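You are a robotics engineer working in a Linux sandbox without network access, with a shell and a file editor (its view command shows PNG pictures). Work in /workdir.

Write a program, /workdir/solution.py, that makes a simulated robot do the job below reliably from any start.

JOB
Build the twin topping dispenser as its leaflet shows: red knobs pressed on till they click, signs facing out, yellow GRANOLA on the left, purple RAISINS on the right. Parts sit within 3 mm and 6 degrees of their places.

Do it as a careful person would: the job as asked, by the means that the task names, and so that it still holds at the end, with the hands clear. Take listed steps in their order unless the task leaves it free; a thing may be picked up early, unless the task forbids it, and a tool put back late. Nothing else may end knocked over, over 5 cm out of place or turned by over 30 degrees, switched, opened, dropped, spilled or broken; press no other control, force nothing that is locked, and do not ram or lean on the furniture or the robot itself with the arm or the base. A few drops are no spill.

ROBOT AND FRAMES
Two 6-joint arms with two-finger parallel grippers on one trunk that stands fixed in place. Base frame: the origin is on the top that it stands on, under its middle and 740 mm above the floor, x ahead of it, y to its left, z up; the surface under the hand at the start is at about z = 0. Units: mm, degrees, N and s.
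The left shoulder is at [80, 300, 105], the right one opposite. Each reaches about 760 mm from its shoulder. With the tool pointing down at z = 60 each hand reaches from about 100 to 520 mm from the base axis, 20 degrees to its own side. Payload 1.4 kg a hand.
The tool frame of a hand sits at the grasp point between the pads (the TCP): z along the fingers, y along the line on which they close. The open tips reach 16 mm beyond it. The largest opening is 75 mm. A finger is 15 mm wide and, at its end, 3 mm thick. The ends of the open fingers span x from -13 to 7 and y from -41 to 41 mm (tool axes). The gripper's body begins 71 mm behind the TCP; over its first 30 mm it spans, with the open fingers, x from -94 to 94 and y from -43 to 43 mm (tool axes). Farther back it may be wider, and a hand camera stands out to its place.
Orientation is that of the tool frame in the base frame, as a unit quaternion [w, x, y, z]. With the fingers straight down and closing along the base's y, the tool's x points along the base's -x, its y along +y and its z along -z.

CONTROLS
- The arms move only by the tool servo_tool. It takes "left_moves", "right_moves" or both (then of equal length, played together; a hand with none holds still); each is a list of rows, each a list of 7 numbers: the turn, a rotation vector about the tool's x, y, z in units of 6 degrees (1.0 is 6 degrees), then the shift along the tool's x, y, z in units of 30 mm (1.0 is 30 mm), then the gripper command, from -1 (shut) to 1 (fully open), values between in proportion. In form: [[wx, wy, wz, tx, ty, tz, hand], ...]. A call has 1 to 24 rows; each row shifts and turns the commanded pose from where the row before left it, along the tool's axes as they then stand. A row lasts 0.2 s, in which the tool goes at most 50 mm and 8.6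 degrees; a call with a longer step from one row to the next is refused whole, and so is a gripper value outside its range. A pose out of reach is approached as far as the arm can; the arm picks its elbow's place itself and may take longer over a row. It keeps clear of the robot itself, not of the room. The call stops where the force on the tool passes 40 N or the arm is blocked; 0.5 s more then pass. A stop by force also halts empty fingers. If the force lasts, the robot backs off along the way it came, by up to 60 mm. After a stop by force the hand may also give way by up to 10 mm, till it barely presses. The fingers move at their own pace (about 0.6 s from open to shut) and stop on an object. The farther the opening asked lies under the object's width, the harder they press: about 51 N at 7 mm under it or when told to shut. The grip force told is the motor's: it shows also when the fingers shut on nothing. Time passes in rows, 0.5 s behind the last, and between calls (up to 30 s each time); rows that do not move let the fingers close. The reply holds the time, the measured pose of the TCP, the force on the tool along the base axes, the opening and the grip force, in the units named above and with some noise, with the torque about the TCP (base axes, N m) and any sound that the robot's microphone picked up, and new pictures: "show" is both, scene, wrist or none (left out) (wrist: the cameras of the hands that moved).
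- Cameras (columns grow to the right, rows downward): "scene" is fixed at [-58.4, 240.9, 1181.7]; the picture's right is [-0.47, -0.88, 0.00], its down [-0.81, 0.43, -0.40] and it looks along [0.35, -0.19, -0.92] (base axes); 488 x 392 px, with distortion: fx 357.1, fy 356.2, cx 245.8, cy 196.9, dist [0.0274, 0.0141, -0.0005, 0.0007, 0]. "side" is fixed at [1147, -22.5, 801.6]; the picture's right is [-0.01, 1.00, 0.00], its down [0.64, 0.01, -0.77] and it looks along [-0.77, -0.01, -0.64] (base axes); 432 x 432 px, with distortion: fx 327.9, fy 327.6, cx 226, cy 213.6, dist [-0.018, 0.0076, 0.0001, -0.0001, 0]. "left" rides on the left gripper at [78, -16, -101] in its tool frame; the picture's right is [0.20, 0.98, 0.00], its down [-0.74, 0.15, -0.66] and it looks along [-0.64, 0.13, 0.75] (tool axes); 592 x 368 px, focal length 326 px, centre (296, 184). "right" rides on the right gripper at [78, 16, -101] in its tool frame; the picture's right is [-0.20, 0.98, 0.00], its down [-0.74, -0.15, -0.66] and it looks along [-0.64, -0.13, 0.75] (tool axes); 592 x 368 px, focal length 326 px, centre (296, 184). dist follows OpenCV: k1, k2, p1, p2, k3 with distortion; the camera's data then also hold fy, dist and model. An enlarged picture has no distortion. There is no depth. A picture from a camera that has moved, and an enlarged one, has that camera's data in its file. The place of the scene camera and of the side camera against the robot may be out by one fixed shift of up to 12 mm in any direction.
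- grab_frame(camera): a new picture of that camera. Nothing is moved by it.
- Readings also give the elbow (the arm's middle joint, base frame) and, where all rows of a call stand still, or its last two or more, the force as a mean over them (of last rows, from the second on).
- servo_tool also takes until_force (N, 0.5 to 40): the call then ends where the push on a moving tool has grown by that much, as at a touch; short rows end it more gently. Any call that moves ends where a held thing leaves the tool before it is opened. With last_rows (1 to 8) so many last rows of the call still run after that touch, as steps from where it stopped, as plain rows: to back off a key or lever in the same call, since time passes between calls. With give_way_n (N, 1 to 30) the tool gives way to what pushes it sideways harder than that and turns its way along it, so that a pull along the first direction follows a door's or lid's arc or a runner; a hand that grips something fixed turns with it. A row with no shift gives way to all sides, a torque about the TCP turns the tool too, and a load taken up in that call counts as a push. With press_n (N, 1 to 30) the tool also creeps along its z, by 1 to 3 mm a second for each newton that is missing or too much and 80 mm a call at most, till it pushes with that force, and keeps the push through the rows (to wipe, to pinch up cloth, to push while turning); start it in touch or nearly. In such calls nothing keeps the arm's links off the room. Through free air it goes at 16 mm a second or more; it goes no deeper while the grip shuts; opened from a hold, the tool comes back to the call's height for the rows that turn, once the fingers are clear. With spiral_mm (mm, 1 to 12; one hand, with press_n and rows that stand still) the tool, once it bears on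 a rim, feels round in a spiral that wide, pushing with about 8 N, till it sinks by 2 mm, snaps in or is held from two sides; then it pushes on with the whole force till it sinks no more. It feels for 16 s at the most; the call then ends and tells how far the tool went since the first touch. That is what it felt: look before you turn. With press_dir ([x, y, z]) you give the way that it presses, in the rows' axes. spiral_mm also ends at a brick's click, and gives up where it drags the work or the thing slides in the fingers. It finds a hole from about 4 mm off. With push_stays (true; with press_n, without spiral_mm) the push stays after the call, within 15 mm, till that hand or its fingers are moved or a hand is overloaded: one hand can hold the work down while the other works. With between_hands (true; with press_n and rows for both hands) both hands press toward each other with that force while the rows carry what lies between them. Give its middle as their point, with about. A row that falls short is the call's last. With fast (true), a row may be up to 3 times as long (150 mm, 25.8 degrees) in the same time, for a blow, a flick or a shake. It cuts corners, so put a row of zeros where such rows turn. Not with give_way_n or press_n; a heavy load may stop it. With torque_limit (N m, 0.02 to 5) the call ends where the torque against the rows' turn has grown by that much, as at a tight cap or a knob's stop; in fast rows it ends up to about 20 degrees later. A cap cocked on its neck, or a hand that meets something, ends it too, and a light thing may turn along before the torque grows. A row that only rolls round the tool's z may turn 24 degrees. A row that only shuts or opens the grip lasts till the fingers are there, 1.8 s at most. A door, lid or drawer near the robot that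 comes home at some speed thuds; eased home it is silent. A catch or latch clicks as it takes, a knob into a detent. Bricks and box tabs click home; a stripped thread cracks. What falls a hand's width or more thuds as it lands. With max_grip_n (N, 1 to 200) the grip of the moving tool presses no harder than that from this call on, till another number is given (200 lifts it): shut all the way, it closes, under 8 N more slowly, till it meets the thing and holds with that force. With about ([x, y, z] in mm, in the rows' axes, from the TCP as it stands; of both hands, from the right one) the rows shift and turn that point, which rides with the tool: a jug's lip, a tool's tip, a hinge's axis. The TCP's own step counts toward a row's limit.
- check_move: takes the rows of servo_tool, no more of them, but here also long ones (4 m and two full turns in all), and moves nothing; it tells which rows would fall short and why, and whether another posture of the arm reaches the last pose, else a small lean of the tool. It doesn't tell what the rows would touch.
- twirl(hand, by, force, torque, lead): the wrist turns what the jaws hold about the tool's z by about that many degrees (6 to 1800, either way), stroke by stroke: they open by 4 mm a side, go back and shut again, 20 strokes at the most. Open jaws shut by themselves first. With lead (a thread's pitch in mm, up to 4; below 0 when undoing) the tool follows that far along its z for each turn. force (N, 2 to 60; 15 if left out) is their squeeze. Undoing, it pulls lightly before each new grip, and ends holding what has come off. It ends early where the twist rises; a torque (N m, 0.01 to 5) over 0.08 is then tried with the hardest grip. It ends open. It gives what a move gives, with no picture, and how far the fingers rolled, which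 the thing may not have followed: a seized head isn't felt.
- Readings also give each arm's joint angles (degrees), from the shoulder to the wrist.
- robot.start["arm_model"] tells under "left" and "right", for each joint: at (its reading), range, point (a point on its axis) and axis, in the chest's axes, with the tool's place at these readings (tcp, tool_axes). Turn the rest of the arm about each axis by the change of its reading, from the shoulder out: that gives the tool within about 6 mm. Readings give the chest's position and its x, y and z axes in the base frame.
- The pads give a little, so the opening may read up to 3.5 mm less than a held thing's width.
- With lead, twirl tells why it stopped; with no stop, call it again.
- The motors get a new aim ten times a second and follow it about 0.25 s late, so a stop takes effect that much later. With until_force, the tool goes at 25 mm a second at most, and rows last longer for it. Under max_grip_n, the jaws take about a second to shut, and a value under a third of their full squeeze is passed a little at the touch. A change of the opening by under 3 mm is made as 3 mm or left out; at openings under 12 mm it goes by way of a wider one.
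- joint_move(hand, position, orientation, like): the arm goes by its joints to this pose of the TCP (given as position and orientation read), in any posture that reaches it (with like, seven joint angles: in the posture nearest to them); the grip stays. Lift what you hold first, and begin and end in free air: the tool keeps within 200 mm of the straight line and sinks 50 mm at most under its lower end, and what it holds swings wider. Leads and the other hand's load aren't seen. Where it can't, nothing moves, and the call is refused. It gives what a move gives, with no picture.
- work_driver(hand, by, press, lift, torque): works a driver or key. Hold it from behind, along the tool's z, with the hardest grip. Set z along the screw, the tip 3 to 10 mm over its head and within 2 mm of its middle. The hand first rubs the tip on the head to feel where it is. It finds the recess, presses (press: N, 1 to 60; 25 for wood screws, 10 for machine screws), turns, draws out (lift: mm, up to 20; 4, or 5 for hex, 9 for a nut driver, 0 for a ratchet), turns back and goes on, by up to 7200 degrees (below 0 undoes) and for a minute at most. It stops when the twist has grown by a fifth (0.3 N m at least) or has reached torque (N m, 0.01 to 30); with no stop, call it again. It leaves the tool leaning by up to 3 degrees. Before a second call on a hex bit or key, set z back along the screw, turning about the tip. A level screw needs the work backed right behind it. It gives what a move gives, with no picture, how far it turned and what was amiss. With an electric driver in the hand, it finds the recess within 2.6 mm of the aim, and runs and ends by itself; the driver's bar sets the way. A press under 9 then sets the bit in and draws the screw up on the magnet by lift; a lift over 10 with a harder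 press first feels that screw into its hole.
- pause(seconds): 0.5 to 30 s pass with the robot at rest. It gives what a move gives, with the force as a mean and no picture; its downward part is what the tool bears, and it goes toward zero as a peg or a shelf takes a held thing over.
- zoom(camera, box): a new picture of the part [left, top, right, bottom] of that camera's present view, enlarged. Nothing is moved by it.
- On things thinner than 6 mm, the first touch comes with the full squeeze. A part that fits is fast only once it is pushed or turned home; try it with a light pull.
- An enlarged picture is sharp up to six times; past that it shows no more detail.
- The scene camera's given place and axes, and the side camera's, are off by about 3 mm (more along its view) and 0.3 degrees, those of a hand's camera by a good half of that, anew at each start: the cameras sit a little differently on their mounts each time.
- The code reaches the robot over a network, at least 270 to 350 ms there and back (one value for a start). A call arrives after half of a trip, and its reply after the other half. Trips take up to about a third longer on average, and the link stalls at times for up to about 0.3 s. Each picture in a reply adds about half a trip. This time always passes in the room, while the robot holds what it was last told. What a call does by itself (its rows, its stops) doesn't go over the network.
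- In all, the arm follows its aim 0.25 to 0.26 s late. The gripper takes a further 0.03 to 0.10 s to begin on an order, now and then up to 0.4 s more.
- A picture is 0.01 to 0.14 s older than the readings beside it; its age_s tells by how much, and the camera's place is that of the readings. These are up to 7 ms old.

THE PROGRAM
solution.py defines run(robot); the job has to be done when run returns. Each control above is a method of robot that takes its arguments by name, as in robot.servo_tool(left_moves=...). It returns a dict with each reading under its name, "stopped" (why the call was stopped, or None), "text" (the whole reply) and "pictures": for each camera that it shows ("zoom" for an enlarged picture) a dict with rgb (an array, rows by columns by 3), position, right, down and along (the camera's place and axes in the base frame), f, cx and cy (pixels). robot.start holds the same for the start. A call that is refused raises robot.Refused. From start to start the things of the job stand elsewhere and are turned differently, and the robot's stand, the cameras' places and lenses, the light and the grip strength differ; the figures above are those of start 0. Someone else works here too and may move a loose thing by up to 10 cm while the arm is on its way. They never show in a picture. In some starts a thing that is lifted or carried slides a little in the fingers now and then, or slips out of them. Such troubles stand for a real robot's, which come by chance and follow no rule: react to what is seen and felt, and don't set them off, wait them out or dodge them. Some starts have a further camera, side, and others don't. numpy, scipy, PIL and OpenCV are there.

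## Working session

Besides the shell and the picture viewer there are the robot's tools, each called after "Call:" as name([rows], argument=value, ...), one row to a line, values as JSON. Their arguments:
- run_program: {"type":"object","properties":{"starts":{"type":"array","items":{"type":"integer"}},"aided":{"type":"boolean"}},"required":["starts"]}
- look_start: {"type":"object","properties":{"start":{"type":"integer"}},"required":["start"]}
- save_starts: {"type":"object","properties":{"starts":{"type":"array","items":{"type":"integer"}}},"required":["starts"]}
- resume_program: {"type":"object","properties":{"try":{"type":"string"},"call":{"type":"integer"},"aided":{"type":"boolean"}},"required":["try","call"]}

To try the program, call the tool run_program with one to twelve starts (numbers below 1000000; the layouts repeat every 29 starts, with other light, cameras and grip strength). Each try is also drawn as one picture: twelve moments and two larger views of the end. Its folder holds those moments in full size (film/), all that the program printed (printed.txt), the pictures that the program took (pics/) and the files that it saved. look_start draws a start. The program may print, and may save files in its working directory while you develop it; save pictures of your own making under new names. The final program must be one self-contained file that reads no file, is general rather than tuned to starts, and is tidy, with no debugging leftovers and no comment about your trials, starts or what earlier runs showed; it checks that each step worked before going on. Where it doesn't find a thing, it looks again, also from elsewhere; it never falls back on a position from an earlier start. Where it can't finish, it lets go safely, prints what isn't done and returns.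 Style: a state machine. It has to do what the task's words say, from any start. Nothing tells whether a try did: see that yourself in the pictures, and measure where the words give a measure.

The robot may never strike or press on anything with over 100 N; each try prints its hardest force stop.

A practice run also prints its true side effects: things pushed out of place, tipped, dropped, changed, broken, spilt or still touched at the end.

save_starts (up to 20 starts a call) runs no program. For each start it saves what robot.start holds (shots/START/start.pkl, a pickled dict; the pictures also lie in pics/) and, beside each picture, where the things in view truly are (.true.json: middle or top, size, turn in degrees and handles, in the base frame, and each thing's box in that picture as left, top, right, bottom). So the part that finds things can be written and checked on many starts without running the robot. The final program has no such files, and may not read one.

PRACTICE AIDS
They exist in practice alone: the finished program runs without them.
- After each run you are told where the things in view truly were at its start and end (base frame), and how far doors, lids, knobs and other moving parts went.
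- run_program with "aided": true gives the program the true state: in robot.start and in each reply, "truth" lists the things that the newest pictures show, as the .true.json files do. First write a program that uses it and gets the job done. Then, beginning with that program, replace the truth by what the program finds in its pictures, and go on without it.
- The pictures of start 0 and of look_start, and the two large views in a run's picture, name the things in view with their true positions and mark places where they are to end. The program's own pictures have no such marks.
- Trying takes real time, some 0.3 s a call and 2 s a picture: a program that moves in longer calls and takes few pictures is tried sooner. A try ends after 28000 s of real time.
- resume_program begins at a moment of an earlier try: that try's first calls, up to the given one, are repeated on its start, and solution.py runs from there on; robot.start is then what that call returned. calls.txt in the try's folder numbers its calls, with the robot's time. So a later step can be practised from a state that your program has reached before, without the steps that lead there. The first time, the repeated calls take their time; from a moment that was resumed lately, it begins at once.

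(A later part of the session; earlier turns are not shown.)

```bash
cd /workdir; cat src/e_arm.py src/f_rig.py
```

```text
# ---------------------------------------------------------------- the arms

LOW = np.array([-148.0, -88.0, 22.0, -89.0, -84.0, -119.0])
HIGH = np.array([148.0, 118.0, 175.0, 89.0, 84.0, 119.0])
LINKS = np.array([[0, 0, 0], [20, 0, 0], [0, 0, 264], [245, 0, 60], [74, 0, 0], [0, 0, 0]], float)
JOINT_AXES = (2, 1, 1, 1, 2, 0)
TOOL = shift(166.3, 0, -44) @ turn(Y, 90)
WIDEST, NARROWEST = 75.0, 14.0
BASE_DOUBT = (0.5, 0.6, 0.1, 10, 6, 2.5)
JOINT_DOUBT = (0.8, 0.6, 0.6, 2.8, 2.3, 3.5)
MOUNT_DOUBT = (0.2, 0.2, 0.2, 1.2, 1.2, 1.2)
FRICTION = np.array([0.13, 0.24, 0.3, 0.3, 0.18, 0.16])
STIFFNESS = 1000 * np.array([80, 80, 80, 10, 10, 10])
WOBBLE = np.array([0.25, 0.25, 0.25, 1.0, 1.0, 1.0])


def link_steps(q):
    """Each link's pose in the link before it, for joint angles of any leading shape."""
    a = np.radians(np.asarray(q, float) - (0, 0, 90, 0, 0, 0))
    step = np.zeros(a.shape + (4, 4))
    step[..., :3, 3], step[..., 3, 3] = LINKS, 1
    for k, axis in enumerate(JOINT_AXES):
        i, j = (axis + 1) % 3, (axis + 2) % 3
        step[..., k, axis, axis] = 1
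        step[..., k, i, i] = step[..., k, j, j] = np.cos(a[..., k])
        step[..., k, j, i], step[..., k, i, j] = np.sin(a[..., k]), -np.sin(a[..., k])
    return step


def frames(base, q, tool=TOOL):
    """Poses of the six links and the tool."""
    chain = list(itertools.accumulate(np.moveaxis(link_steps(q), -3, 0), np.matmul, initial=base))[1:]
    return np.stack(chain + [chain[-1] @ tool], -3)


def inverse(T):
    """Joint angles for tool poses seen from the shoulder; NaN where the arm is too short."""
    x, y, z = T[..., :3, 0], T[..., :3, 1], T[..., :3, 2]
    wrist = T[..., :3, 3] - TOOL[0, 3] * z + TOOL[2, 3] * x
    heading = np.arctan2(wrist[..., 1], wrist[..., 0])
    c, s = np.cos(heading), np.sin(heading)
    swing = np.arcsin(np.clip(c * z[..., 1] - s * z[..., 0], -1, 1))
    pitch = np.arctan2(-z[..., 2], c * z[..., 0] + s * z[..., 1])
    pitch = np.where(pitch < -np.pi / 2, pitch + 2 * np.pi, pitch)
    up = np.stack([np.sin(pitch) * c, np.sin(pitch) * s, np.cos(pitch)], -1)
    roll = np.arctan2((y * up).sum(-1), -(x * up).sum(-1))
    u = np.hypot(wrist[..., 0], wrist[..., 1]) - LINKS[1, 0] - LINKS[4, 0] * np.cos(pitch)
    v = wrist[..., 2] + LINKS[4, 0] * np.sin(pitch)
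    upper, fore, span = LINKS[2, 2], norm(LINKS[3]), np.hypot(u, v)
    cosine = (upper ** 2 + span ** 2 - fore ** 2) / (2 * upper * span)
    lean = np.arctan2(u, v) - np.arccos(np.where(np.abs(cosine) <= 1, cosine, np.nan))
    slope = np.arctan2(upper * np.cos(lean) - v, u - upper * np.sin(lean)) + np.arctan2(LINKS[3, 2], LINKS[3, 0])
    return np.degrees(np.stack([heading, lean, slope - lean + np.pi / 2, pitch - slope, swing, roll], -1))


def leeway(q):
    """Degrees to the nearest joint limit or to a wrist over the first axis; negative if out of reach."""
    lean, slope, pitch = np.moveaxis(np.radians(np.cumsum(q[..., 1:4], -1) - (0, 90, 90)), -1, 0)
    out = LINKS[1, 0] + LINKS[2, 2] * np.sin(lean) + LINKS[3, 0] * np.cos(slope) + LINKS[3, 2] * np.sin(slope) \
        + LINKS[4, 0] * np.cos(pitch)
    return np.nan_to_num(np.minimum(np.minimum(q - LOW, HIGH - q).min(-1), (out - 90) / 4), nan=-99.0)


def row_of_balls(first, last, radius, count):
    return np.c_[np.linspace(first, last, count), np.full(count, radius)]


def finger_balls():
    """Balls (x, y, z, r) that fill the finger on the side of +y when the gripper is shut."""
    rows = ((14, -8, 2, 3), (9, -14, 2.5, 3), (3, -22, 3.3, 3), (-4, -30, 4.2, 3), (-12, -37, 5.3, 3),
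            (-22, -45, 6.6, 3), (-34, -57, 8.3, 4), (-48, -76, 10, 4), (-63, -97, 12, 5))
    return np.vstack([row_of_balls((x + r, r, z), (7 - r, r, z), r, count) for z, x, r, count in rows])


def body_balls(camera):
    rails = [row_of_balls((-85, y, -75), (-4, y, -75), 17, 4) for y in (-29, 0, 29)]
    head = camera + (5, 0, -7)
    return np.vstack(rails + [row_of_balls((-44, 0, -105), (-44, 0, -165), 35, 3), [(-82, 0, -98, 20), (*head, 21)],
                              row_of_balls((-8, 5, -117), head - (22, 0, 0), 9, 5)])


FINGER_BALLS = finger_balls()
LINK_BALLS = {1: row_of_balls((0, 0, 0), (0, 0, 264), (50, 44, 40, 39, 40, 45, 50), 7),
              2: row_of_balls((35, 0, 55), (245, 0, 60), (48, 43, 39, 39, 43, 46), 6),
              3: np.vstack([row_of_balls((74, 0, 35), (74, 0, 72), 44, 2), [(30, 0, 45, 48)]])}
LINK_COUNT = sum(len(balls) for balls in LINK_BALLS.values())
MAST = np.vstack([[(0, 0, 10, 58)], row_of_balls((0, 0, 60), (-119, 4, 658), 36, 14), [(-119, 4, 700, 55)]])
PLATES = np.vstack([row_of_balls((60, y - 80, -18), (60, y + 80, -18), 48, 5) for y in (300, -300)])
COLUMNS = np.vstack([row_of_balls((60, y, 40), (60, y, 90), 52, 2) for y in (300, -300)])
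FURNITURE = np.vstack([MAST, PLATES, COLUMNS])
KEEP_OUT = np.vstack([MAST, PLATES + (0, 0, 0, 4), COLUMNS + (0, 0, 0, 14)])


class Arm:
    """One arm: what it reads, what it was last told, and where its hand truly is."""

    def __init__(self, name, belief, start, finger):
        self.name, self.belief = name, belief
        self.shoulder = shift(60, 300 * SIDE[name], 105)
        self.base = parent = Node(self.shoulder)
        belief.doubt(self.base, BASE_DOUBT)
        self.links, self.joints = [], []
        for axis, spread in zip(JOINT_AXES, JOINT_DOUBT):
            self.links.append(Node(np.eye(4), parent))
            parent = Node(np.eye(4), self.links[-1], basis=np.eye(6)[:, [axis]])
            self.joints.append(parent)
            belief.doubt(parent, [spread])
        self.hand = Node(TOOL, parent)
        belief.doubt(self.hand, WOBBLE)
        reading = quaternion_pose(start[name + "_position"], start[name + "_orientation"])
        camera = camera_pose(start["pictures"][name])
        self.picture_bias = camera[:3, 3] - apply(reading, (78, -16 * SIDE[name], -101))
        self.mount = inv(reading) @ moved(camera, -self.picture_bias)
        self.camera = Node(self.mount, self.hand)
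        belief.doubt(self.camera, MOUNT_DOUBT)
        self.fingers = [Node(mirror(1, side), self.hand, finger) for side in (1, -1)]
        self.body = body_balls(self.mount[:3, 3])
        self.q, self.load, self.opening, self.trail, self.jolted = np.zeros(6), None, WIDEST, [], False
        self.read(start)
        self.rest()

    def rest(self):
        """Take it that the robot's command for this arm is where the arm is."""
        self.aim, self.goal, self.trim, self.heading = self.reading, self.q, np.zeros(6), np.zeros(6)

    def commands(self, path):
        """Poses that lead the hand through joint readings: friction makes each joint trail in the way it last went."""
        leads, self.trim = [], self.trim * np.exp(-norm(path[-1] - self.goal) / 150)
        for step in np.diff([self.q, *path], axis=0):
            self.heading = np.clip(self.heading + step / (0.25 * FRICTION), -1, 1)
            leads.append(FRICTION * self.heading)
        return self.trimmed(path + leads)

    def trimmed(self, q):
        """The poses to ask for, so that the soft joints come to these readings under the load."""
        if self.load is not None:
            middles = (self.frames(q)[:, 6] @ self.load.local @ shift(self.load.shape.middle))[:, :3, 3]
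            q = q + self.load.kind.weight * self.bend(q, middles)[..., 2]
        return self.reading_at(np.clip(q + self.trim, LOW - 0.5, HIGH + 0.5))

    def read(self, reply):
        self.gap, self.force = reply[self.name + "_finger_gap"], np.array(reply[self.name + "_wrist_force"])
        self.stand_at(quaternion_pose(reply[self.name + "_position"], reply[self.name + "_orientation"]))
        for finger, side in zip(self.fingers, (1, -1)):
            finger.local = shift(0, side * self.gap / 2, 0) @ mirror(1, side)

    def read_picture(self, picture):
        self.stand_at(moved(camera_pose(picture), -self.picture_bias) @ inv(self.mount))

    def stand_at(self, reading):
        """Take a new reading of the tool; what the joints' offsets don't explain fades with the way gone."""
        q = inverse(inv(self.shoulder) @ reading)
        q = self.q if np.isnan(q).any() else q
        keep = np.exp(-0.005 - norm(q - self.q) / 40)
        self.q, self.reading = q, reading
        self.hand.local = blend(TOOL, self.hand.local, keep)
        self.belief.doubt(self.hand, WOBBLE * np.sqrt(1 - keep ** 2), keep)
        for link, step in zip(self.links, link_steps(q)):
            link.local = step

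    def lag(self):
        """How many mm the hand still lacks to its goal."""
        return apart(self.reading_at(self.goal), self.reading)[0]

    def stray(self):
        """How far the load, or else the fingers, are from where the goal has them."""
        points = FINGER_BALLS[:15, :3] if self.load is None else apply(self.load.local, self.load.shape.skin)
        return float(np.linalg.norm(apply(self.reading_at(self.goal), points) - apply(self.reading, points), axis=1).mean())

    def offsets(self):
        return np.array([rotvec(joint.local)[axis] for joint, axis in zip(self.joints, JOINT_AXES)])

    def solve(self, T):
        """The joint readings at which the hand truly has these poses."""
        return inverse(inv(self.base.pose) @ T @ inv(self.hand.local) @ TOOL) - self.offsets()

    def frames(self, q):
        return frames(self.base.pose, q + self.offsets(), self.hand.local)

    def reading_at(self, q):
        return frames(self.shoulder, q)[..., 6, :, :]

    def bend(self, q, point):
        """By how many degrees each joint's command has to lead for each newton that is pushed through a point."""
        F = self.frames(q)
        axes = np.stack([F[..., k, :3, axis] for k, axis in enumerate(JOINT_AXES)], -2)
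        return np.degrees(cross(axes, point[..., None, :] - F[..., :6, :3, 3])) / STIFFNESS[:, None]

    def hand_balls(self, gap):
        """Balls (x, y, z, r) of the hand in its own frame, for openings of any leading shape."""
        finger = FINGER_BALLS + np.multiply.outer(np.asarray(gap) / 2, (0, 1, 0, 0))[..., None, :]
        body = np.broadcast_to(self.body, finger.shape[:-2] + self.body.shape)
        return np.concatenate([finger, finger * (1, -1, 1, 1), body], -2)

    def balls(self, q, gap):
        """Balls of the hand and then of the links, in the base frame."""
        F = self.frames(q)
        parts = [(6, self.hand_balls(gap)), *LINK_BALLS.items()]
        return np.concatenate([carry(F[..., k, :, :], balls) for k, balls in parts], -2)


class Push:
    """An arm that bears on a point. Each soft joint is led by just what the force takes, so the hand keeps its attitude."""

    def __init__(self, arm, point):
        self.arm, self.point, self.rest, self.start, self.bend = arm, point, arm.goal, arm.q, arm.bend(arm.goal, point)
        self.lead = np.nan_to_num(inverse(inv(arm.shoulder) @ arm.aim) - arm.goal)

    def goals(self, force, sways):
        """The joint readings to aim at, making up for what the arm and the work have yielded, with the line of the
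        force shifted by each of the sways."""
        lost = np.linalg.lstsq(self.bend, self.arm.q - self.start, rcond=None)[0]
        lost *= min(0.6 * norm(force) / (norm(lost) + 1e-9), 1)
        leads = [self.arm.bend(self.rest, self.point + sway) @ (force + lost) for sway in sways]
        return np.clip(self.rest + leads, LOW + 1 - self.lead, HIGH - 1 - self.lead)


def carry(T, balls):
    centres = balls[..., :3] @ np.swapaxes(T[..., :3, :3], -1, -2) + T[..., None, :3, 3]
    return np.concatenate([centres, np.broadcast_to(balls[..., 3:], centres.shape[:-1] + (1,))], -1)



# ---------------------------------------------------------------- talking to the robot

TRAVEL, CREEP = 38.0, 9.0
TRIM_LIMIT = np.array([2, 2.5, 2.5, 6, 5, 5])


class Setback(Exception):
    """A step didn't work out; the text says why."""


def resample(corners, count):
    """Points at even steps of the index along a chain of corners."""
    corners = np.asarray(corners, float)
    return np.column_stack([np.interp(count, np.arange(len(corners)), column) for column in corners.T])


def paced(arm, corners, pace):
    """Joint readings, one for each row, that follow the corners at up to pace mm a row and ease in and out."""
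    index = np.linspace(0, len(corners) - 1, 24 * len(corners) - 23)
    q = resample(corners, index)
    T = arm.reading_at(q)
    way = np.linalg.norm(np.diff(T[:, :3, 3], axis=0), axis=1)
    angle = np.degrees(np.linalg.norm(np.diff(T[:, :3, :3], axis=0), axis=(1, 2))) / np.sqrt(2)
    effort = np.max([way, 5.0 * angle, 4.0 * np.abs(np.diff(q, axis=0)).max(1)], axis=0) / pace
    effort = np.cumsum(np.r_[0, effort + 1e-6])
    for count in itertools.count(1):
        steps = np.minimum(np.minimum(np.arange(count) + 1, count - np.arange(count)) / 2.5, 1)
        if steps.sum() >= effort[-1]:
            return resample(corners, np.interp(np.cumsum(steps) / steps.sum() * effort[-1], effort, index))


def shadowed(eye, points, balls):
    """Which points have one of the balls between them and the eye."""
    rays = points - eye
    ahead = np.clip((balls[:, :3] - eye) @ rays.T / (rays ** 2).sum(1), 0, 1)
    return (np.linalg.norm(eye + ahead[..., None] * rays - balls[:, None, :3], axis=2) < balls[:, 3:]).any(0)


def split_long_steps(starts, poses):
    """Each arm's poses, with more put in where a step is longer than a row may be, and the index of each."""
    index, filled = [], {arm: [] for arm in poses}
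    for k in range(len(next(iter(poses.values())))):
        steps = {arm: (p[k - 1] if k else starts[arm], p[k]) for arm, p in poses.items()}
        count = int(max(np.max(np.divide(apart(*step), (48, 8.3))) for step in steps.values())) + 1
        index += [k] * count
        for arm, step in steps.items():
            filled[arm] += [blend(*step, (n + 1) / count) for n in range(count)]
    return filled, index


def rows_through(arm, poses, opening):
    steps = [twist(inv(a) @ b) for a, b in itertools.pairwise([arm.aim, *poses])]
    return [[*(s[:3] / 6).tolist(), *(s[3:] / 30).tolist(), 2 * float(opening) / WIDEST - 1] for s in steps]


class Rig:
    """Both arms and all cameras."""

    def __init__(self, robot):
        self.robot, self.belief = robot, Belief()
        finger = finger_shape()
        self.arms = {name: Arm(name, self.belief, robot.start, finger) for name in SIDE}
        self.cameras = {name: arm.camera for name, arm in self.arms.items()}
        self.lenses = {name: (p["f"], np.array([p["cx"], p["cy"]]), np.array(p["rgb"].shape[1::-1]))
                       for name, p in robot.start["pictures"].items()}
        self.snaps = 0
        self.fixed = [name for name in self.lenses if name not in SIDE]
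        for name in self.fixed:
            self.cameras[name] = Node(camera_pose(robot.start["pictures"][name]))
            self.belief.doubt(self.cameras[name], (0.3, 0.3, 0.3, 8, 8, 9))

    def call(self, control, **arguments):
        try:
            reply = getattr(self.robot, control)(**arguments)
        except self.robot.Refused as refusal:
            raise Setback(f"{control} was refused: {refusal}")
        self.snaps += bool(re.search(r"heard.*(snap|click)", reply["text"]))
        for name, arm in self.arms.items():
            if name + "_position" in reply:
                arm.read(reply)
        return reply

    def play(self, paths, **options):
        """Send each arm through its joint readings, one a row. Gives the last reply."""
        count = max(len(path) for path in paths.values())
        paths = {arm: np.asarray(path)[np.minimum(np.arange(count), len(path) - 1)] for arm, path in paths.items()}
        poses, index = split_long_steps({arm: arm.aim for arm in paths}, {arm: arm.commands(q) for arm, q in paths.items()})
        for first in range(0, len(index), 24):
            part = slice(first, first + 24)
            moves = {arm.name + "_moves": rows_through(arm, poses[arm][part], arm.opening) for arm in paths}
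            reply = self.call("servo_tool", **moves, **options)
            for arm, q in paths.items():
                arm.aim, arm.goal = poses[arm][part][-1], q[index[part][-1]]
                arm.trail = [*arm.trail, *q[index[part]]][-60:]
            if reply["stopped"] or "out of reach" in reply["text"]:
                for arm in paths:
                    arm.rest()
                    arm.jolted = True
                raise Setback(f"the move stopped: {reply['stopped'] or 'out of reach'}")
        return reply

    def allows(self, arm, postures, opening):
        """Whether the robot would let the arm go through these postures without meeting its own body."""
        way = resample([arm.goal, lifted(arm.goal, VIA_POSTURES[0], 1), lifted(postures[0], VIA_POSTURES[0], 1), postures[0]],
                       np.linspace(0, 3, 25 - len(postures))[1:])
        rows = rows_through(arm, arm.reading_at(np.vstack([way, postures])), opening)
        text = self.call("check_move", **{arm.name + "_moves": rows})["text"]
        short = re.search(r"fall short: row ([\d, ]+).*body", text)
        return not short or max(map(int, short[1].split(","))) <= len(way)

    def move(self, routes, pace=TRAVEL, slack=15.0, **options):
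        """Take each arm from where it is through the corners of its route, to within slack mm."""
        reply = self.play({arm: paced(arm, [arm.goal, *route], pace) for arm, route in routes.items()}, **options)
        for arm in routes:
            if arm.lag() > slack:
                arm.jolted = True
                raise Setback(f"the {arm.name} arm is held back")
        return reply

    def line(self, arm, T, pace=CREEP, **options):
        """Take the hand straight to a pose."""
        start = arm.frames(arm.goal)[6]
        way, angle = apart(start, T)
        q = arm.solve(np.array([blend(start, T, s) for s in np.linspace(0, 1, int(way / 10 + angle / 3) + 2)[1:]]))
        if leeway(q).min() < -1:
            raise Setback(f"the {arm.name} arm doesn't reach")
        return self.move({arm: q}, pace, **options)

    def settle(self, arm, within, tries=3):
        """Trim the command till the hand is within so many mm of its goal."""
        for _ in range(tries):
            if arm.stray() < within:
                break
            arm.trim = np.clip(arm.trim + 0.55 * (arm.goal - arm.q), -TRIM_LIMIT, TRIM_LIMIT)
            self.play({arm: [arm.goal]})

    def bear(self, push, force, sways=()):
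        """Bring a push to a force and sway it, and tell whether the robot lets the command go that far."""
        arm, goals = push.arm, push.goals(force, [np.zeros(3), *sways])
        path = np.vstack([paced(arm, [arm.goal, goals[0]], CREEP), goals[1:]])
        rows = rows_through(arm, arm.trimmed(path[-24:]), arm.opening)
        if "fall short: row" in self.call("check_move", **{arm.name + "_moves": rows})["text"]:
            return False
        self.play({arm: path})
        return True

    def relax(self, push):
        self.move({push.arm: [push.rest]}, 2 * CREEP, slack=40)

    def grip(self, arm, opening, **options):
        arm.opening = float(np.clip(opening, 0, WIDEST))
        return self.play({arm: [arm.goal]}, **options)

    def blockers(self, camera):
        """Balls of the robot that stand in a camera's way; its own fingers are modelled as shapes."""
        return np.vstack([FURNITURE] + [arm.balls(arm.q, arm.gap) for arm in self.arms.values() if arm.name != camera])

    def pixels(self, camera, points):
        f, centre, _ = self.lenses[camera]
        c = apply(inv(self.cameras[camera].pose), points)
        return centre + f * c[..., :2] / np.maximum(c[..., 2:], 1.0)

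    def sees(self, camera, points):
        """The share of the points that lie in a camera's picture and clear of the robot."""
        pixels, eye = self.pixels(camera, points), self.cameras[camera].pose[:3, 3]
        inside = np.all((pixels > 0) & (pixels < self.lenses[camera][2]), axis=1)
        return float((inside & ~shadowed(eye, points, self.blockers(camera))).mean())

    def picture(self, camera, box=None):
        if box is None:
            picture = self.call("grab_frame", camera=camera)["pictures"][camera]
        else:
            picture = self.call("zoom", camera=camera, box=[int(b) for b in box])["pictures"]["zoom"]
        if camera in self.arms:
            self.arms[camera].read_picture(picture)
        return picture

    def view(self, camera, points=None):
        """A view of all that a hand's camera sees, or one enlarged on the points; None if they are out of sight."""
        box = None
        if points is not None:
            size = self.lenses[camera][2]
            pixels = np.clip(self.pixels(camera, points), 0, size)
            if np.ptp(pixels, axis=0).min() < 6:
                return None
            span = size * np.clip(((np.ptp(pixels, axis=0) + 8) / size).max(), 1 / 6, 0.98)
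            corner = np.clip((pixels.min(0) + pixels.max(0) - span) / 2, 0, size - span)
            box = (*corner, *(corner + span))
        return View(self.picture(camera, box), self.cameras[camera], self.blockers(camera))

    def panorama(self, camera, points, detail):
        """One view, with detail pixels to the mm, pieced together from enlargements that cover the points."""
        f, centre, size = self.lenses[camera]
        scale = max(detail * self.cameras[camera].pose[2, 3] / f, 1.1)
        pixels = self.pixels(camera, points)
        pixels = pixels[np.all((pixels > 0) & (pixels < size), axis=1)]
        low, high, span = pixels.min(0), pixels.max(0), size / scale
        counts = np.ceil((high - low) / (0.94 * span)).astype(int)
        rgb = np.zeros((*(scale * (high - low)).astype(int)[::-1], 3), np.uint8)
        filled = np.zeros(rgb.shape[:2], bool)
        for tile in sorted(itertools.product(*map(range, counts)), key=lambda tile: norm(tile - (counts - 1) / 2)):
            middle = low + (np.array(tile) + 0.5) * (high - low) / counts
            if np.all(np.abs(pixels - middle) < span / 2, axis=1).any():
                corner = np.clip(middle - span / 2, 0, size - span)
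                part = self.picture(camera, (*corner, *(corner + span)))
                k = scale * f / part["f"]
                offset = scale * (centre - low) - 0.5 - k * (np.array([part["cx"], part["cy"]]) - 0.5)
                piece = cv2.warpAffine(part["rgb"], np.c_[k * np.eye(2), offset], rgb.shape[1::-1], None, cv2.INTER_LINEAR)
                own = cv2.erode(np.uint8(piece.any(2)), np.ones((5, 5))) > 0
                both = own & filled
                gain = np.median((rgb[both] + 1.0) / (piece[both] + 1.0), axis=0) if both.sum() > 200 else 1.0
                rgb[own], filled = np.clip(piece[own] * gain, 0, 255), filled | own
        rgb[~filled] = np.median(rgb[filled][::9], axis=0)
        cx, cy = scale * (centre - low)
        return View({"rgb": rgb, "f": scale * f, "cx": cx, "cy": cy}, self.cameras[camera], self.blockers(camera))
```

```bash
cd /workdir; cat src/g_kinds.py src/i_sight.py
```

```text
# ---------------------------------------------------------------- how each kind of part is held and put in

PAD = np.array([-2.0, 0.0, 8.0])


def pinch(point, axis, width, cost=0.0, depth=PAD[2]):
    """Holds (tool pose in the part, width, cost) that close along an axis on a point, from all around that axis."""
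    axis = unit(axis)
    first = unit(cross(axis, X if abs(axis[2]) > 0.9 else Z))
    frame = axes_pose(point, first, axis, cross(first, axis))
    return [(frame @ flip @ lean @ shift(-PAD[0], 0, -depth), width, cost) for flip in turns(Z, 2) for lean in turns(Y, 40)]


def pushes(point, lowest):
    """Holds in which the fingertips, a little apart, stand before a point to push it along y."""
    finger = FINGER_BALLS + (0, NARROWEST / 2, 0, 0)
    holds = []
    for lean, side, roll in itertools.product(range(0, 61, 15), range(-40, 41, 20), turns(Z, 8)):
        tool = turn(X, 180 + lean) @ turn(Y, side) @ roll
        x, y, z, r = carry(tool, np.vstack([finger, finger * (1, -1, 1, 1)])).T
        rise = lowest - (z - r).min()
        first = np.argmax(np.where(z + rise - r < 2 * point[2] - lowest, y + r, -np.inf))
        holds.append((moved(tool, (point[0] - x[first], point[1] - 1 - y[first] - r[first], rise)), 0.0, 0.0))
    return holds


def shallow(point, axis, width, face, cost):
    """Holds that close along an axis on a flat thing and reach almost through to its far face, at point."""
    holds = []
    for tool, _, _ in pinch(point, axis, width):
        tips = carry(tool, FINGER_BALLS * (1, 0, 1, 1))
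        first = tips[np.argmin(tips[:, :3] @ face - tips[:, 3])]
        holds += [(moved(tool, point + first[3] * face - first[:3]), width, cost)] * int(tool[:3, 2] @ face < -0.75)
    return holds


def downward(heights, drops=(0,)):
    """Ways straight down, one for each height at which the part may be let go."""
    return [[(0, 0, h) for h in (*heights, drop)] for drop in drops]


SIGNS, BASES = ("granola", "raisins"), ("housing", "hopper")
HALF_TURN = turn(Z, 180)
LOOKALIKES = {"stand": [HALF_TURN], "pan": [HALF_TURN], "housing": [turn(Z, 90)], "wheel": [HALF_TURN],
              "hopper": list(turns(Z, 4)[1:]), "leaflet": [shift(105, 0, 0), shift(-105, 0, 0)]}

PLAY = {"pan": (2.2, 7, 4), "chute": (1.5, 1.5, 5), "housing": (2, 2, 4), "wheel": (1.8, 1.4, 4), "knob": (1.3, 4, 1.3),
        "hopper": (2, 2, 4), "granola": (1.7, 1.1, 4), "raisins": (1.7, 1.1, 4), "cover": (2.4, 2.4, 4)}
THRUST = np.array([0, 1, -0.55])
FALLS = {"pan": [(182.9, 0)], "chute": [(180, 0), (76.2, 0)], "housing": [(180, 0), (90, 0), (0, 90)], "wheel": [(-58, 0)],
         "knob": [(61, 0), (180, 0)], "hopper": [(180, 0), (-90, 0), (0, 90), (0, -90), (96, 0)],
         "granola": [(90, 0), (-90, 0)], "raisins": [(90, 0), (-90, 0)], "cover": [(151, 0), (180, 0)]}
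SPINS = {"chute": Z, "knob": Z, "wheel": Y}
WEIGHTS = {"hopper": 1.3, "granola": 0.1, "raisins": 0.1}
CLARITY = {"hopper": 0.64, "leaflet": 0.8}
LEANS = {"pan": hinged((0, 52, 0), X, -1.8)}
MISFITS = {"pan": [shift(0, -4, 0), shift(0, -9, 0), shift(0, 3, 0) @ hinged((0, -52, 0), X, 4.4),
                   shift(3.5, 0, 0) @ hinged((-37, 0, 0), Y, -4.3), shift(-3.5, 0, 0) @ hinged((37, 0, 0), Y, 4.3)],
           "wheel": [shift(0, 0, 4), shift(0, 0, 9), turn(Y, 20), turn(Y, 40)]}


class Kind:
    """Each way lists offsets from the seat: those where the part is lined up, one just inside the base part,
    and the one where it is let go."""

    def __init__(self, name, shape, symmetry=None, holds=(), seat=None, base=None, ways=()):
        self.name, self.shape, self.seat, self.base = name, shape, seat, base
        self.symmetry = np.eye(4)[None] if symmetry is None else symmetry
        self.looks = [np.eye(4)] + LOOKALIKES.get(name, [])
        self.misfits = [np.eye(4)] + MISFITS.get(name, [shift(0, 0, 4), shift(0, 0, 9)])
        self.weight, self.lean, self.clarity = WEIGHTS.get(name, 0.5), LEANS.get(name, np.eye(4)), CLARITY.get(name, 1)
        self.ways = np.array(ways, float)
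        rests = [turn(X, a) @ turn(Y, b) for a, b in [(0, 0), *FALLS.get(name, [])]]
        self.rests = [moved(R, -Z * apply(R, shape.hull)[:, 2].min()) for R in rests]
        self.perches = self.rests[:2 if name == "knob" else 1]
        self.delivered = moved(self.rests[0], 4 * Z * (name in SIGNS))
        twins = {min(map(tuple, (self.symmetry @ hold[0] + 1e-4).round(1).reshape(-1, 16))): hold for hold in holds}
        self.holds = list(twins.values())
        self.play, self.spin = np.array(PLAY.get(name, (1, 1, 1))), SPINS.get(name, np.zeros(3))
        self.lead = shape.skin[shape.skin[:, 2] < 26]

    def period(self, rest):
        """The turn on the table after which the thing looks the same again."""
        return 360 / np.isclose((rest @ self.symmetry @ inv(rest))[:, 2, 2], 1).sum()

    def twin(self, pose, like):
        """Of the poses that look the same as this one, the one nearest to like."""
        twins = pose @ self.symmetry
        best = twins[np.argmax((twins[:, :3, :3] * like[:3, :3]).sum((1, 2)))]
        return best @ turn(self.spin * rotvec(inv(best) @ like))


def make_kinds():
    quarters = turns(Z, 4)[:, :3, :3]
    pan = pinch((0, -65.5, 16), X, 27.2, 0, 10) + pinch((0, 53.2, 13), Y, 2.4, 1, 10) \
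        + [h for x in (-38.8, 38.8) for y in (0, -37) for h in pinch((x, y, 14), X, 2.4, 1 - y / 37, 10)] \
        + [h for x in (-24, 24) for h in pinch((x, -53.2, 13), Y, 2.4, 2, 10)]
    housing = pinch((0, 0, 28), X, 58) + pinch((0, 0, 22), Y, 58, 1) + pinch((27.5, 0, 33), X, 3, 4) \
        + [h for x in (-15, 15) for h in pinch((x, 27.5, 34), Y, 3, 6, 10)]
    wheel = pinch((0, 0, 17), X, 24.6) + pinch((0, 0, 19), Y, 44, 0.5, 10) + pinch((0, -41, 0), X, 10, 1.5)
    hopper = [h for R in quarters for y in (-27, 0, 27) for h in pinch(R @ (46.75, y, 94), R @ X, 2.5, abs(y) / 15)]
    sign = pinch((0, 0, 33), Y, 4, 0.5, 11) + pinch((0, 0, 32), X, 50, 0, 11) \
        + [h for side in (1, -1) for h in shallow(np.array([0, -1.4 * side, 29]), X, 50, side * Y, 3)]
    cover = [h for a in range(0, 90, 18) for h in pinch((0, 0, 23), turn(Z, a)[:3, 0], 23.4, 0, 9)]
    along_wall = [[(0, -11, 42), (0, 0.2, 28.5), (0, 0.2, 20.5), (0, 0.2, drop)] for drop in (14, 17, 20)]
    signs = [Kind(name, sign_shape(tint), None, sign, shift(0, -50.7, 195), "hopper", along_wall)
             for name, tint in zip(SIGNS, ("yellow", "purple"))]
    under_shelf = [[(x, y, z), (0, short, z), (0, short, 10), (0, short, drop), (0, end, drop)]
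                   for x, y in ((0, -87), (-120, -25), (120, -25)) for z in (18, 40)
                   for short, end, drop in ((-8, 1.5, 0.7), (-20, -17, 1.5))]
    kinds = [
        Kind("stand", stand_shape()), Kind("rack", rack_shape(), turns(Z, 2)), Kind("leaflet", leaflet_shape()),
        Kind("pan", pan_shape(), None, pan, shift(0, -18.7, 9.8), None, under_shelf),
        Kind("chute", chute_shape(), turns(Z, 24), pinch((0, 0, 33), X, 57) + pinch((0, 0, 17), X, 43.4, 2), shift(0, 0, 57.4), None,
             downward((62, 31, 23), (0, 8, 12, 16))),
        Kind("housing", housing_shape(), turns(Z, 2), housing, shift(0, 0, 95.4), None, downward((32, 16, 6), (0, 3))),
        Kind("wheel", wheel_shape(), turns(Y, 6), wheel, shift(0, 0, 127.6), "housing", downward((44, 19.5, 7), (0, 3))),
        Kind("knob", knob_shape(), turns(Z, 24), pinch((0, 0, 22), X, 40.8) + pinch((0, 0, 22), X, 40.8, 0.5, 12),
             shift(0, -38.5, 127.6) @ ALONG_Y, "wheel", [[(0, -y, 0) for y in (32, 18, 9, 4)]]),
        Kind("hopper", hopper_shape(), None, hopper, shift(0, 0, 127.6), "housing", downward((34, 11.5, 2))),
        *signs,
        Kind("cover", cover_shape(), turns(Z, 4), cover, shift(0, 0, 226.6), "hopper", downward((24, 10, 3), (0, 2)))]
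    return {kind.name: kind for kind in kinds}


STOCK = {"leaflet": 1, "stand": 1, "pan": 2, "wheel": 2, "knob": 2, "granola": 1, "raisins": 1, "rack": 1, "housing": 2,
         "cover": 2, "chute": 2, "hopper": 2}
STEPS = (("pan", "pan"), ("chute", "chute"), ("housing", "housing"), ("wheel", "wheel"), ("knob", "knob"),
         ("hopper", "hopper"), SIGNS, ("cover", "cover"))


class Thing(Node):
    """A thing that lies on the table, rides in a hand, or sits at a station of the stand."""

    def __init__(self, kind, pose):
        super().__init__(pose, shape=kind.shape)
        self.kind, self.station, self.relays = kind, None, 0
        self.tumbled = self.unread = self.proven = self.stuck = False

    def ride_on(self, parent, pose):
        self.parent = parent
        self.pose = pose

    @property
    def carried(self):
        return self.parent is not None and not isinstance(self.parent, Thing)

    @property
    def middle(self):
        return apply(self.pose, self.shape.middle)


# ---------------------------------------------------------------- finding things and keeping track of them

TABLE_LOW, TABLE_HIGH = np.array([-60.0, -840.0]), np.array([760.0, 840.0])
ON_TABLE = (0.05, 0.05, 2.5, 2.0, 2.0, 0.05)
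SHIFTED = (0.05, 0.05, 7, 7, 7, 0.05)
IN_HAND = (1.2, 2.0, 1.2, 1.0, 0.5, 1.0)
SLID = (1.5, 14, 1.5, 4, 0.5, 5)
SEATED = (0.7, 0.7, 1.5, 1.0, 1.0, 1.0)
ASKEW = (4, 4, 4, 2, 2, 6)
FOUND, PRESENT, BEARING, PROOF = 0.72, 0.17, 0.23, 0.4


class Lost(Setback):
    def __init__(self, thing):
        super().__init__(f"the {thing.kind.name} isn't where it was")
        self.thing = thing


def table_points(step):
    """Points of the table that an arm can reach."""
    points = np.mgrid[TABLE_LOW[0]:TABLE_HIGH[0]:step, TABLE_LOW[1]:TABLE_HIGH[1]:step, 0:1].reshape(3, -1).T
    return points[np.hypot(points[:, 0] - 60, np.abs(points[:, 1]) - 300) < 730]


class Search:
    """Slides a shape's edges and colour over the table as one view shows it, block by block and level by level."""

    LEVEL, BLOCK, RIM = 15.0, 420.0, 270.0

    def __init__(self, view, cell):
        self.view, self.cell, self.layers, self.maps = view, cell, {}, {}
        self.low = TABLE_LOW - self.RIM
        self.grid = np.moveaxis(np.mgrid[tuple(slice(a, b, cell) for a, b in zip(self.low, TABLE_HIGH + 2 * self.RIM))], 0, -1)

    def layer(self, level, channel):
        """Edges of one direction, or one tint, as they would lie at the height of a level."""
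        if level not in self.maps:
            pixels, depth = self.view.project(np.dstack([self.grid, np.full(self.grid.shape[:2], level * self.LEVEL)]))
            pixels = np.where(depth[..., None] > 20, pixels, -9).clip(-9, 9999).round().astype(np.int16)
            blocked = cv2.remap(self.view.sight, pixels, None, cv2.INTER_NEAREST) < depth
            self.maps[level] = np.where(blocked[..., None], np.int16(-9), pixels)
        if (level, channel) not in self.layers:
            if isinstance(channel, str):
                colours = cv2.remap(cv2.blur(self.view.rgb, (3, 3)), self.maps[level], None, cv2.INTER_NEAREST)
                layer = 100 * self.view.likeness(colours, channel) * (self.maps[level][..., 0] >= 0)
            else:
                image = self.view.edge_maps(3 if self.cell < 4 else 5)[channel]
                layer = cv2.remap(image.view(np.uint8), self.maps[level], None, cv2.INTER_NEAREST).view(np.int8)
            self.layers[level, channel] = layer.astype(np.int8)
        return self.layers[level, channel]

    def tally(self, points, channels, count):
        """The mean over the points of their layers, for each shift of them within a block."""
        eye = self.view.camera.pose[:3, 3]
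        levels = np.round(points[:, 2] / self.LEVEL).astype(int)
        slid = eye + (points - eye) * ((eye[2] - levels * self.LEVEL) / (eye[2] - points[:, 2]))[:, None]
        cells = np.round((slid[:, :2] - self.low) / self.cell).astype(int) - count // 2
        total = np.zeros((count, count), np.int16)
        for (i, j), level, channel in zip(cells.clip(0, np.array(self.grid.shape[:2]) - count).tolist(), levels.tolist(), channels):
            total += self.layer(level, channel)[i:i + count, j:j + count]
        return total / np.float32(100 * len(points))

    def candidates(self, kind, rests):
        """Likely poses, the best first."""
        shape, view, found = kind.shape, self.view, []
        size = min(self.BLOCK, 0.4 * view.camera.pose[2, 3])
        count = int(size / self.cell) + 2
        middles = np.unique((table_points(40)[view.shows(table_points(40)), :2] - TABLE_LOW) // size, axis=0)
        for (x, y), rest in itertools.product(TABLE_LOW + (middles + 0.5) * size, rests):
            period = kind.period(rest)
            yaws = np.linspace(0, period, int(np.radians(period) * shape.radius / (2.0 * self.cell)) + 1, endpoint=False)
            best, best_yaw = np.full((count, count), -1, np.float32), np.zeros((count, count))
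            for yaw in yaws if period > 20 else [0]:
                node = Node(flat(x, y, yaw) @ rest, shape=shape)
                index = facing_edges(view, node, shape.radius * view.f / (9 * norm(view.camera.pose[:3, 3] - (x, y, 0))))
                eye = apply(inv(node.pose), view.camera.pose[:3, 3])
                index = index[~shape.hides(eye, shape.points[index] + 0.3 * shape.out[index])]
                if len(index) < 8:
                    continue
                points, _, normal, _ = edge_geometry(view, node, index[np.argsort(shape.rank[index])[:90]])
                inside, around = apply(node.pose, shape.inner[:14]), view.surroundings(node)
                variety = min(0.4 + 4 * np.linalg.eigvalsh(normal.T @ normal / len(normal))[0], 1)
                score = variety * self.tally(points, direction_bins(normal).tolist(), count) \
                    + 0.35 * (self.tally(inside, [shape.tint] * 14, count) - self.tally(around, [shape.tint] * 14, count))
                best_yaw[score > best] = yaw
                best = np.maximum(best, score)
            peaks = (best == ndimage.maximum_filter(best, int(shape.radius / self.cell / 2) + 3)) & (best > 0.15)
            found += [(best[i, j], flat(x + (i - count // 2) * self.cell, y + (j - count // 2) * self.cell, best_yaw[i, j]) @ rest)
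                      for i, j in np.argwhere(peaks)]
        return sorted(found, key=lambda pair: -pair[0])


class Sight:
    """Fits the things on the bench to what the cameras show."""

    def __init__(self, bench):
        self.bench, self.rig, self.belief = bench, bench.rig, bench.rig.belief
        self.views, self.overview, self.phantoms = [], None, []

    def hiders(self, but=None):
        return [t for t in self.bench.things if t is not but] + [f for arm in self.rig.arms.values() for f in arm.fingers]

    def middles(self):
        return np.array([t.middle for t in self.bench.things])

    def missing(self):
        return [name for name, count in STOCK.items() if len(self.bench.all(name)) < count]

    def trial(self, views, kind, pose, spread, about, but=None):
        """Fit a thing of that kind near a pose, with the cameras as they are."""
        belief, node = Belief(), Node(pose, shape=kind.shape)
        belief.doubt(node, spread, about=about)
        fit = Fit(belief, views, [node], self.hiders(but))
        fit.align(views[0], [node])
        return node, fit.refine()

    def find(self, view):
        """Add what the view shows of the missing things. Those that were there before may have fallen over."""
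        searches = {}
        for name in self.missing():
            kind = self.bench.kinds[name]
            if name == "rack":
                signs = [t for t in self.bench.things if t.kind.name in SIGNS and t.parent is None]
                poses = [(0.5, sign.pose @ shift(0, y, -4)) for sign in signs for y in (-26, 26)]
            else:
                cell = 6.0 if kind.shape.radius > 120 else 3.0
                fallen = kind.rests[1:] * any(t.kind is kind and t.proven for t in self.bench.lost)
                poses = searches.setdefault(cell, Search(view, cell)).candidates(kind, [kind.delivered, *fallen])
            rated = [self.rate(view, kind, *pair) for pair in [p for p in poses[:80] if self.plausible(view, kind, p[1])][:8]]
            for worth, pose in sorted(rated, key=lambda pair: -pair[0]):
                worth *= 0.8 ** sum(norm(pose[:2, 3] - spot) < 30 for spot in self.phantoms)
                if worth > FOUND * kind.clarity ** 0.5 and name in self.missing() and self.plausible(view, kind, pose):
                    self.add(kind, pose)

    def add(self, kind, pose):
        """Put a thing on the bench; a lost one of its kind comes back with all that rides on it."""
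        thing = next((t for t in self.bench.lost if t.kind is kind), None) or Thing(kind, pose)
        if thing in self.bench.lost:
            self.bench.lost.remove(thing)
            if kind.name == "stand":
                pose = min((pose @ look for look in kind.looks), key=lambda T: apart(T, thing.pose)[1])
            if kind.name in SIGNS and pose[2, 2] < 0.9:
                pose = min(pose, pose @ hinged(kind.shape.middle, Y, 180), key=lambda T: apart(T, thing.pose)[0])
        thing.ride_on(None, pose)
        thing.tumbled, thing.unread, thing.proven = pose[2, 2] < 0.9, kind.name in SIGNS, False
        self.bench.things.append(thing)
        self.unsettle(thing)

    def forget(self, thing):
        if thing in self.bench.things:
            self.bench.things.remove(thing)
            self.bench.lost.append(thing)
            self.phantoms += [thing.pose[:2, 3]] * (not thing.proven)
        thing.station = None

    def rate(self, view, kind, score, pose, but=None):
        """How well a thing of that kind can be made to fit near a pose, in edges and colour, and the pose that does."""
        tries = [self.trial([view], kind, pose @ look, (0.05, 0.05, 3, 3, 3, 0.05), shift(pose[:3, 3]), but)
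                 for look in kind.looks]
        node, fit = max(tries, key=lambda pair: pair[1].support[pair[0]])
        support = fit.support[node] * min(fit.seen[node] / max(20, 0.4 * kind.shape.radius), 1)
        tint = view.tint_of(node, self.hiders(but))
        return (score + support) * (0.3 + 0.7 * ramp(tint, 0.1, 0.6 if kind.shape.tint in HUES else 0.3)), node.pose

    def plausible(self, view, kind, pose):
        """The leaflet faces the robot, a part has table around it, and nothing lies within another thing."""
        if kind.name == "leaflet" and pose[:3, 1] @ pose[:3, 3] < 0:
            return False
        if kind.holds and view.share(view.surroundings(Node(pose, shape=kind.shape)), "grey", []) < 0.35:
            return False
        balls, middle = carry(pose, skin_balls(kind.shape)), apply(pose, kind.shape.middle)
        others = [t for t in self.bench.things if not {kind.name, t.kind.name} <= {"rack", *SIGNS} and t.parent not in self.bench.lost]
        inside = [np.all(np.abs(apply(inv(t.pose), middle) - t.shape.middle) < (t.shape.upper - t.shape.lower) / 2)
                  for t in others if t.kind.name not in ("stand", "pan")]
        return not any(inside) and thing_gaps(balls, others).min() > -0.5 and ball_gaps(balls, self.rig.blockers(None)).min() > -25

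    def fit(self, views):
        fit = Fit(self.belief, views, self.bench.things, self.hiders())
        for view in views:
            fit.align(view, self.bench.things)
        return fit.refine((10, 5, 3))

    def audit(self, view, thing):
        """The view's evidence for each way round that a thing on the table might be."""
        trials = [self.trial([view], thing.kind, thing.pose @ look, ON_TABLE, shift(thing.middle), thing)
                  for look in thing.kind.looks]
        return np.array([fit.evidence(node) for node, fit in trials])

    def lettering(self, view, sign):
        """Which face of a sign the view shows (-1 front, 1 back), and how much its middle differs from its plain top."""
        face = np.sign(apply(inv(sign.pose), view.camera.pose[:3, 3])[1])
        bands = []
        for heights in ((15.5, 17, 18.5, 20), (27, 29, 31)):
            points = apply(sign.pose, np.array([(x, 2.3 * face, z) for x in np.arange(-18, 18.1, 0.75) for z in heights]))
            u, v = view.project(points[unhidden(view, points, self.hiders(sign))])[0].round().astype(int).T
            if len(u) < 0.5 * len(points):
                return face, None
            bands.append(view.levels()[v, u].mean(1))
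        middle, top = (np.ptp(np.percentile(band, (12, 88))) for band in bands)
        return face, middle - top

    def doubts(self, thing):
        """The frame in which a thing may have moved, by how much it usually has, and by how much at worst."""
        if thing.parent is None:
            return shift(thing.pose[:3, 3]), ON_TABLE, SHIFTED
        if thing.carried:
            return thing.parent.pose @ shift(PAD), IN_HAND, SLID
        return shift(thing.middle), SEATED, ASKEW

    def unsettle(self, thing):
        about, usual, _ = self.doubts(thing)
        self.belief.doubt(thing, usual, about=about)

    def study(self, views, suspect=None):
        """Fit all things to the views. Gives the fit and, if the suspect rather seems to have been shifted or to be
        the other way round, the change that this takes."""
        fit, change = self.fit(views), None
        if suspect is not None:
            about, _, worst = self.doubts(suspect)
            looks = suspect.kind.looks if suspect.parent is None else suspect.kind.misfits[:1 if suspect.carried else None]
            floor = -np.inf if suspect.station is None else self.bench.seat(suspect.kind, suspect.station)[2, 3] - 2
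            best = 1.1 * fit.evidence(suspect) + 1.5
            for look in looks:
                node, trial = self.trial(views, suspect.kind, suspect.pose @ look, worst, about, suspect)
                if trial.evidence(node) > best and node.pose[2, 3] > floor:
                    way, angle = apart(node.pose, suspect.pose)
                    best, change = trial.evidence(node), inv(suspect.pose) @ node.pose if way > 1.5 or angle > 2 else None
        return fit, change

    def look(self, thing, arm, afar=False):
        """Look at a thing with an arm's camera and, if wanted or needed, with the others that see it."""
        for each in self.bench.things:
            about, usual, _ = self.doubts(each)
            self.belief.doubt(each, np.multiply(usual, 0.2 if usual is IN_HAND else 0.04), 1.0, about)
        views = self.views = [self.rig.view(arm.name)]
        if not afar:
            fit, change = self.study(views, thing)
            if change is None and fit.evidence(thing) > 7:
                return self.conclude(fit, thing)
            fit.undo()
        points = apply(thing.pose, thing.shape.skin)
        frame = np.vstack([points, thing.middle + 48 * np.vstack([np.eye(3), -np.eye(3)])])
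        shares = {c: self.rig.sees(c, points) for c in self.rig.cameras if c != arm.name}
        views += filter(None, [self.rig.view(c, frame) for c in sorted(shares, key=lambda c: -shares[c])[:2] if shares[c] > 0.3])
        fit, change = self.study(views, thing)
        if change is not None:
            fit.undo()
            thing.local = thing.local @ change
            self.unsettle(thing)
            fit = self.fit(views)
        return self.conclude(fit, thing)

    def conclude(self, fit, thing):
        """The thing and the stand have to be there. Other things that don't show where they should are to be proven anew."""
        for each, least in ((thing, 15), *((stand, 60) for stand in self.bench.all("stand"))):
            if fit.seen[each] > least and fit.support[each] < PRESENT * each.kind.clarity:
                fit.undo()
                raise Lost(each)
        for each in fit.things:
            bears = each.station is not None and each.kind.name in BASES
            floor = BEARING if bears else PRESENT * (each.parent is None and each.kind.clarity == 1)
            each.proven &= each is thing or fit.seen[each] < 60 + 140 * bears or fit.support[each] >= floor
        return self.accept(fit)

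    def accept(self, fit):
        """Take a fit to close views for good. It proves the things that it shows clearly."""
        fit.accept()
        for thing in fit.things:
            thing.proven |= fit.seen[thing] > 25 and fit.support[thing] > PROOF * thing.kind.clarity
        return fit

    def chart(self):
        self.bench.chart.update(self.overview, self.bench.things)
```

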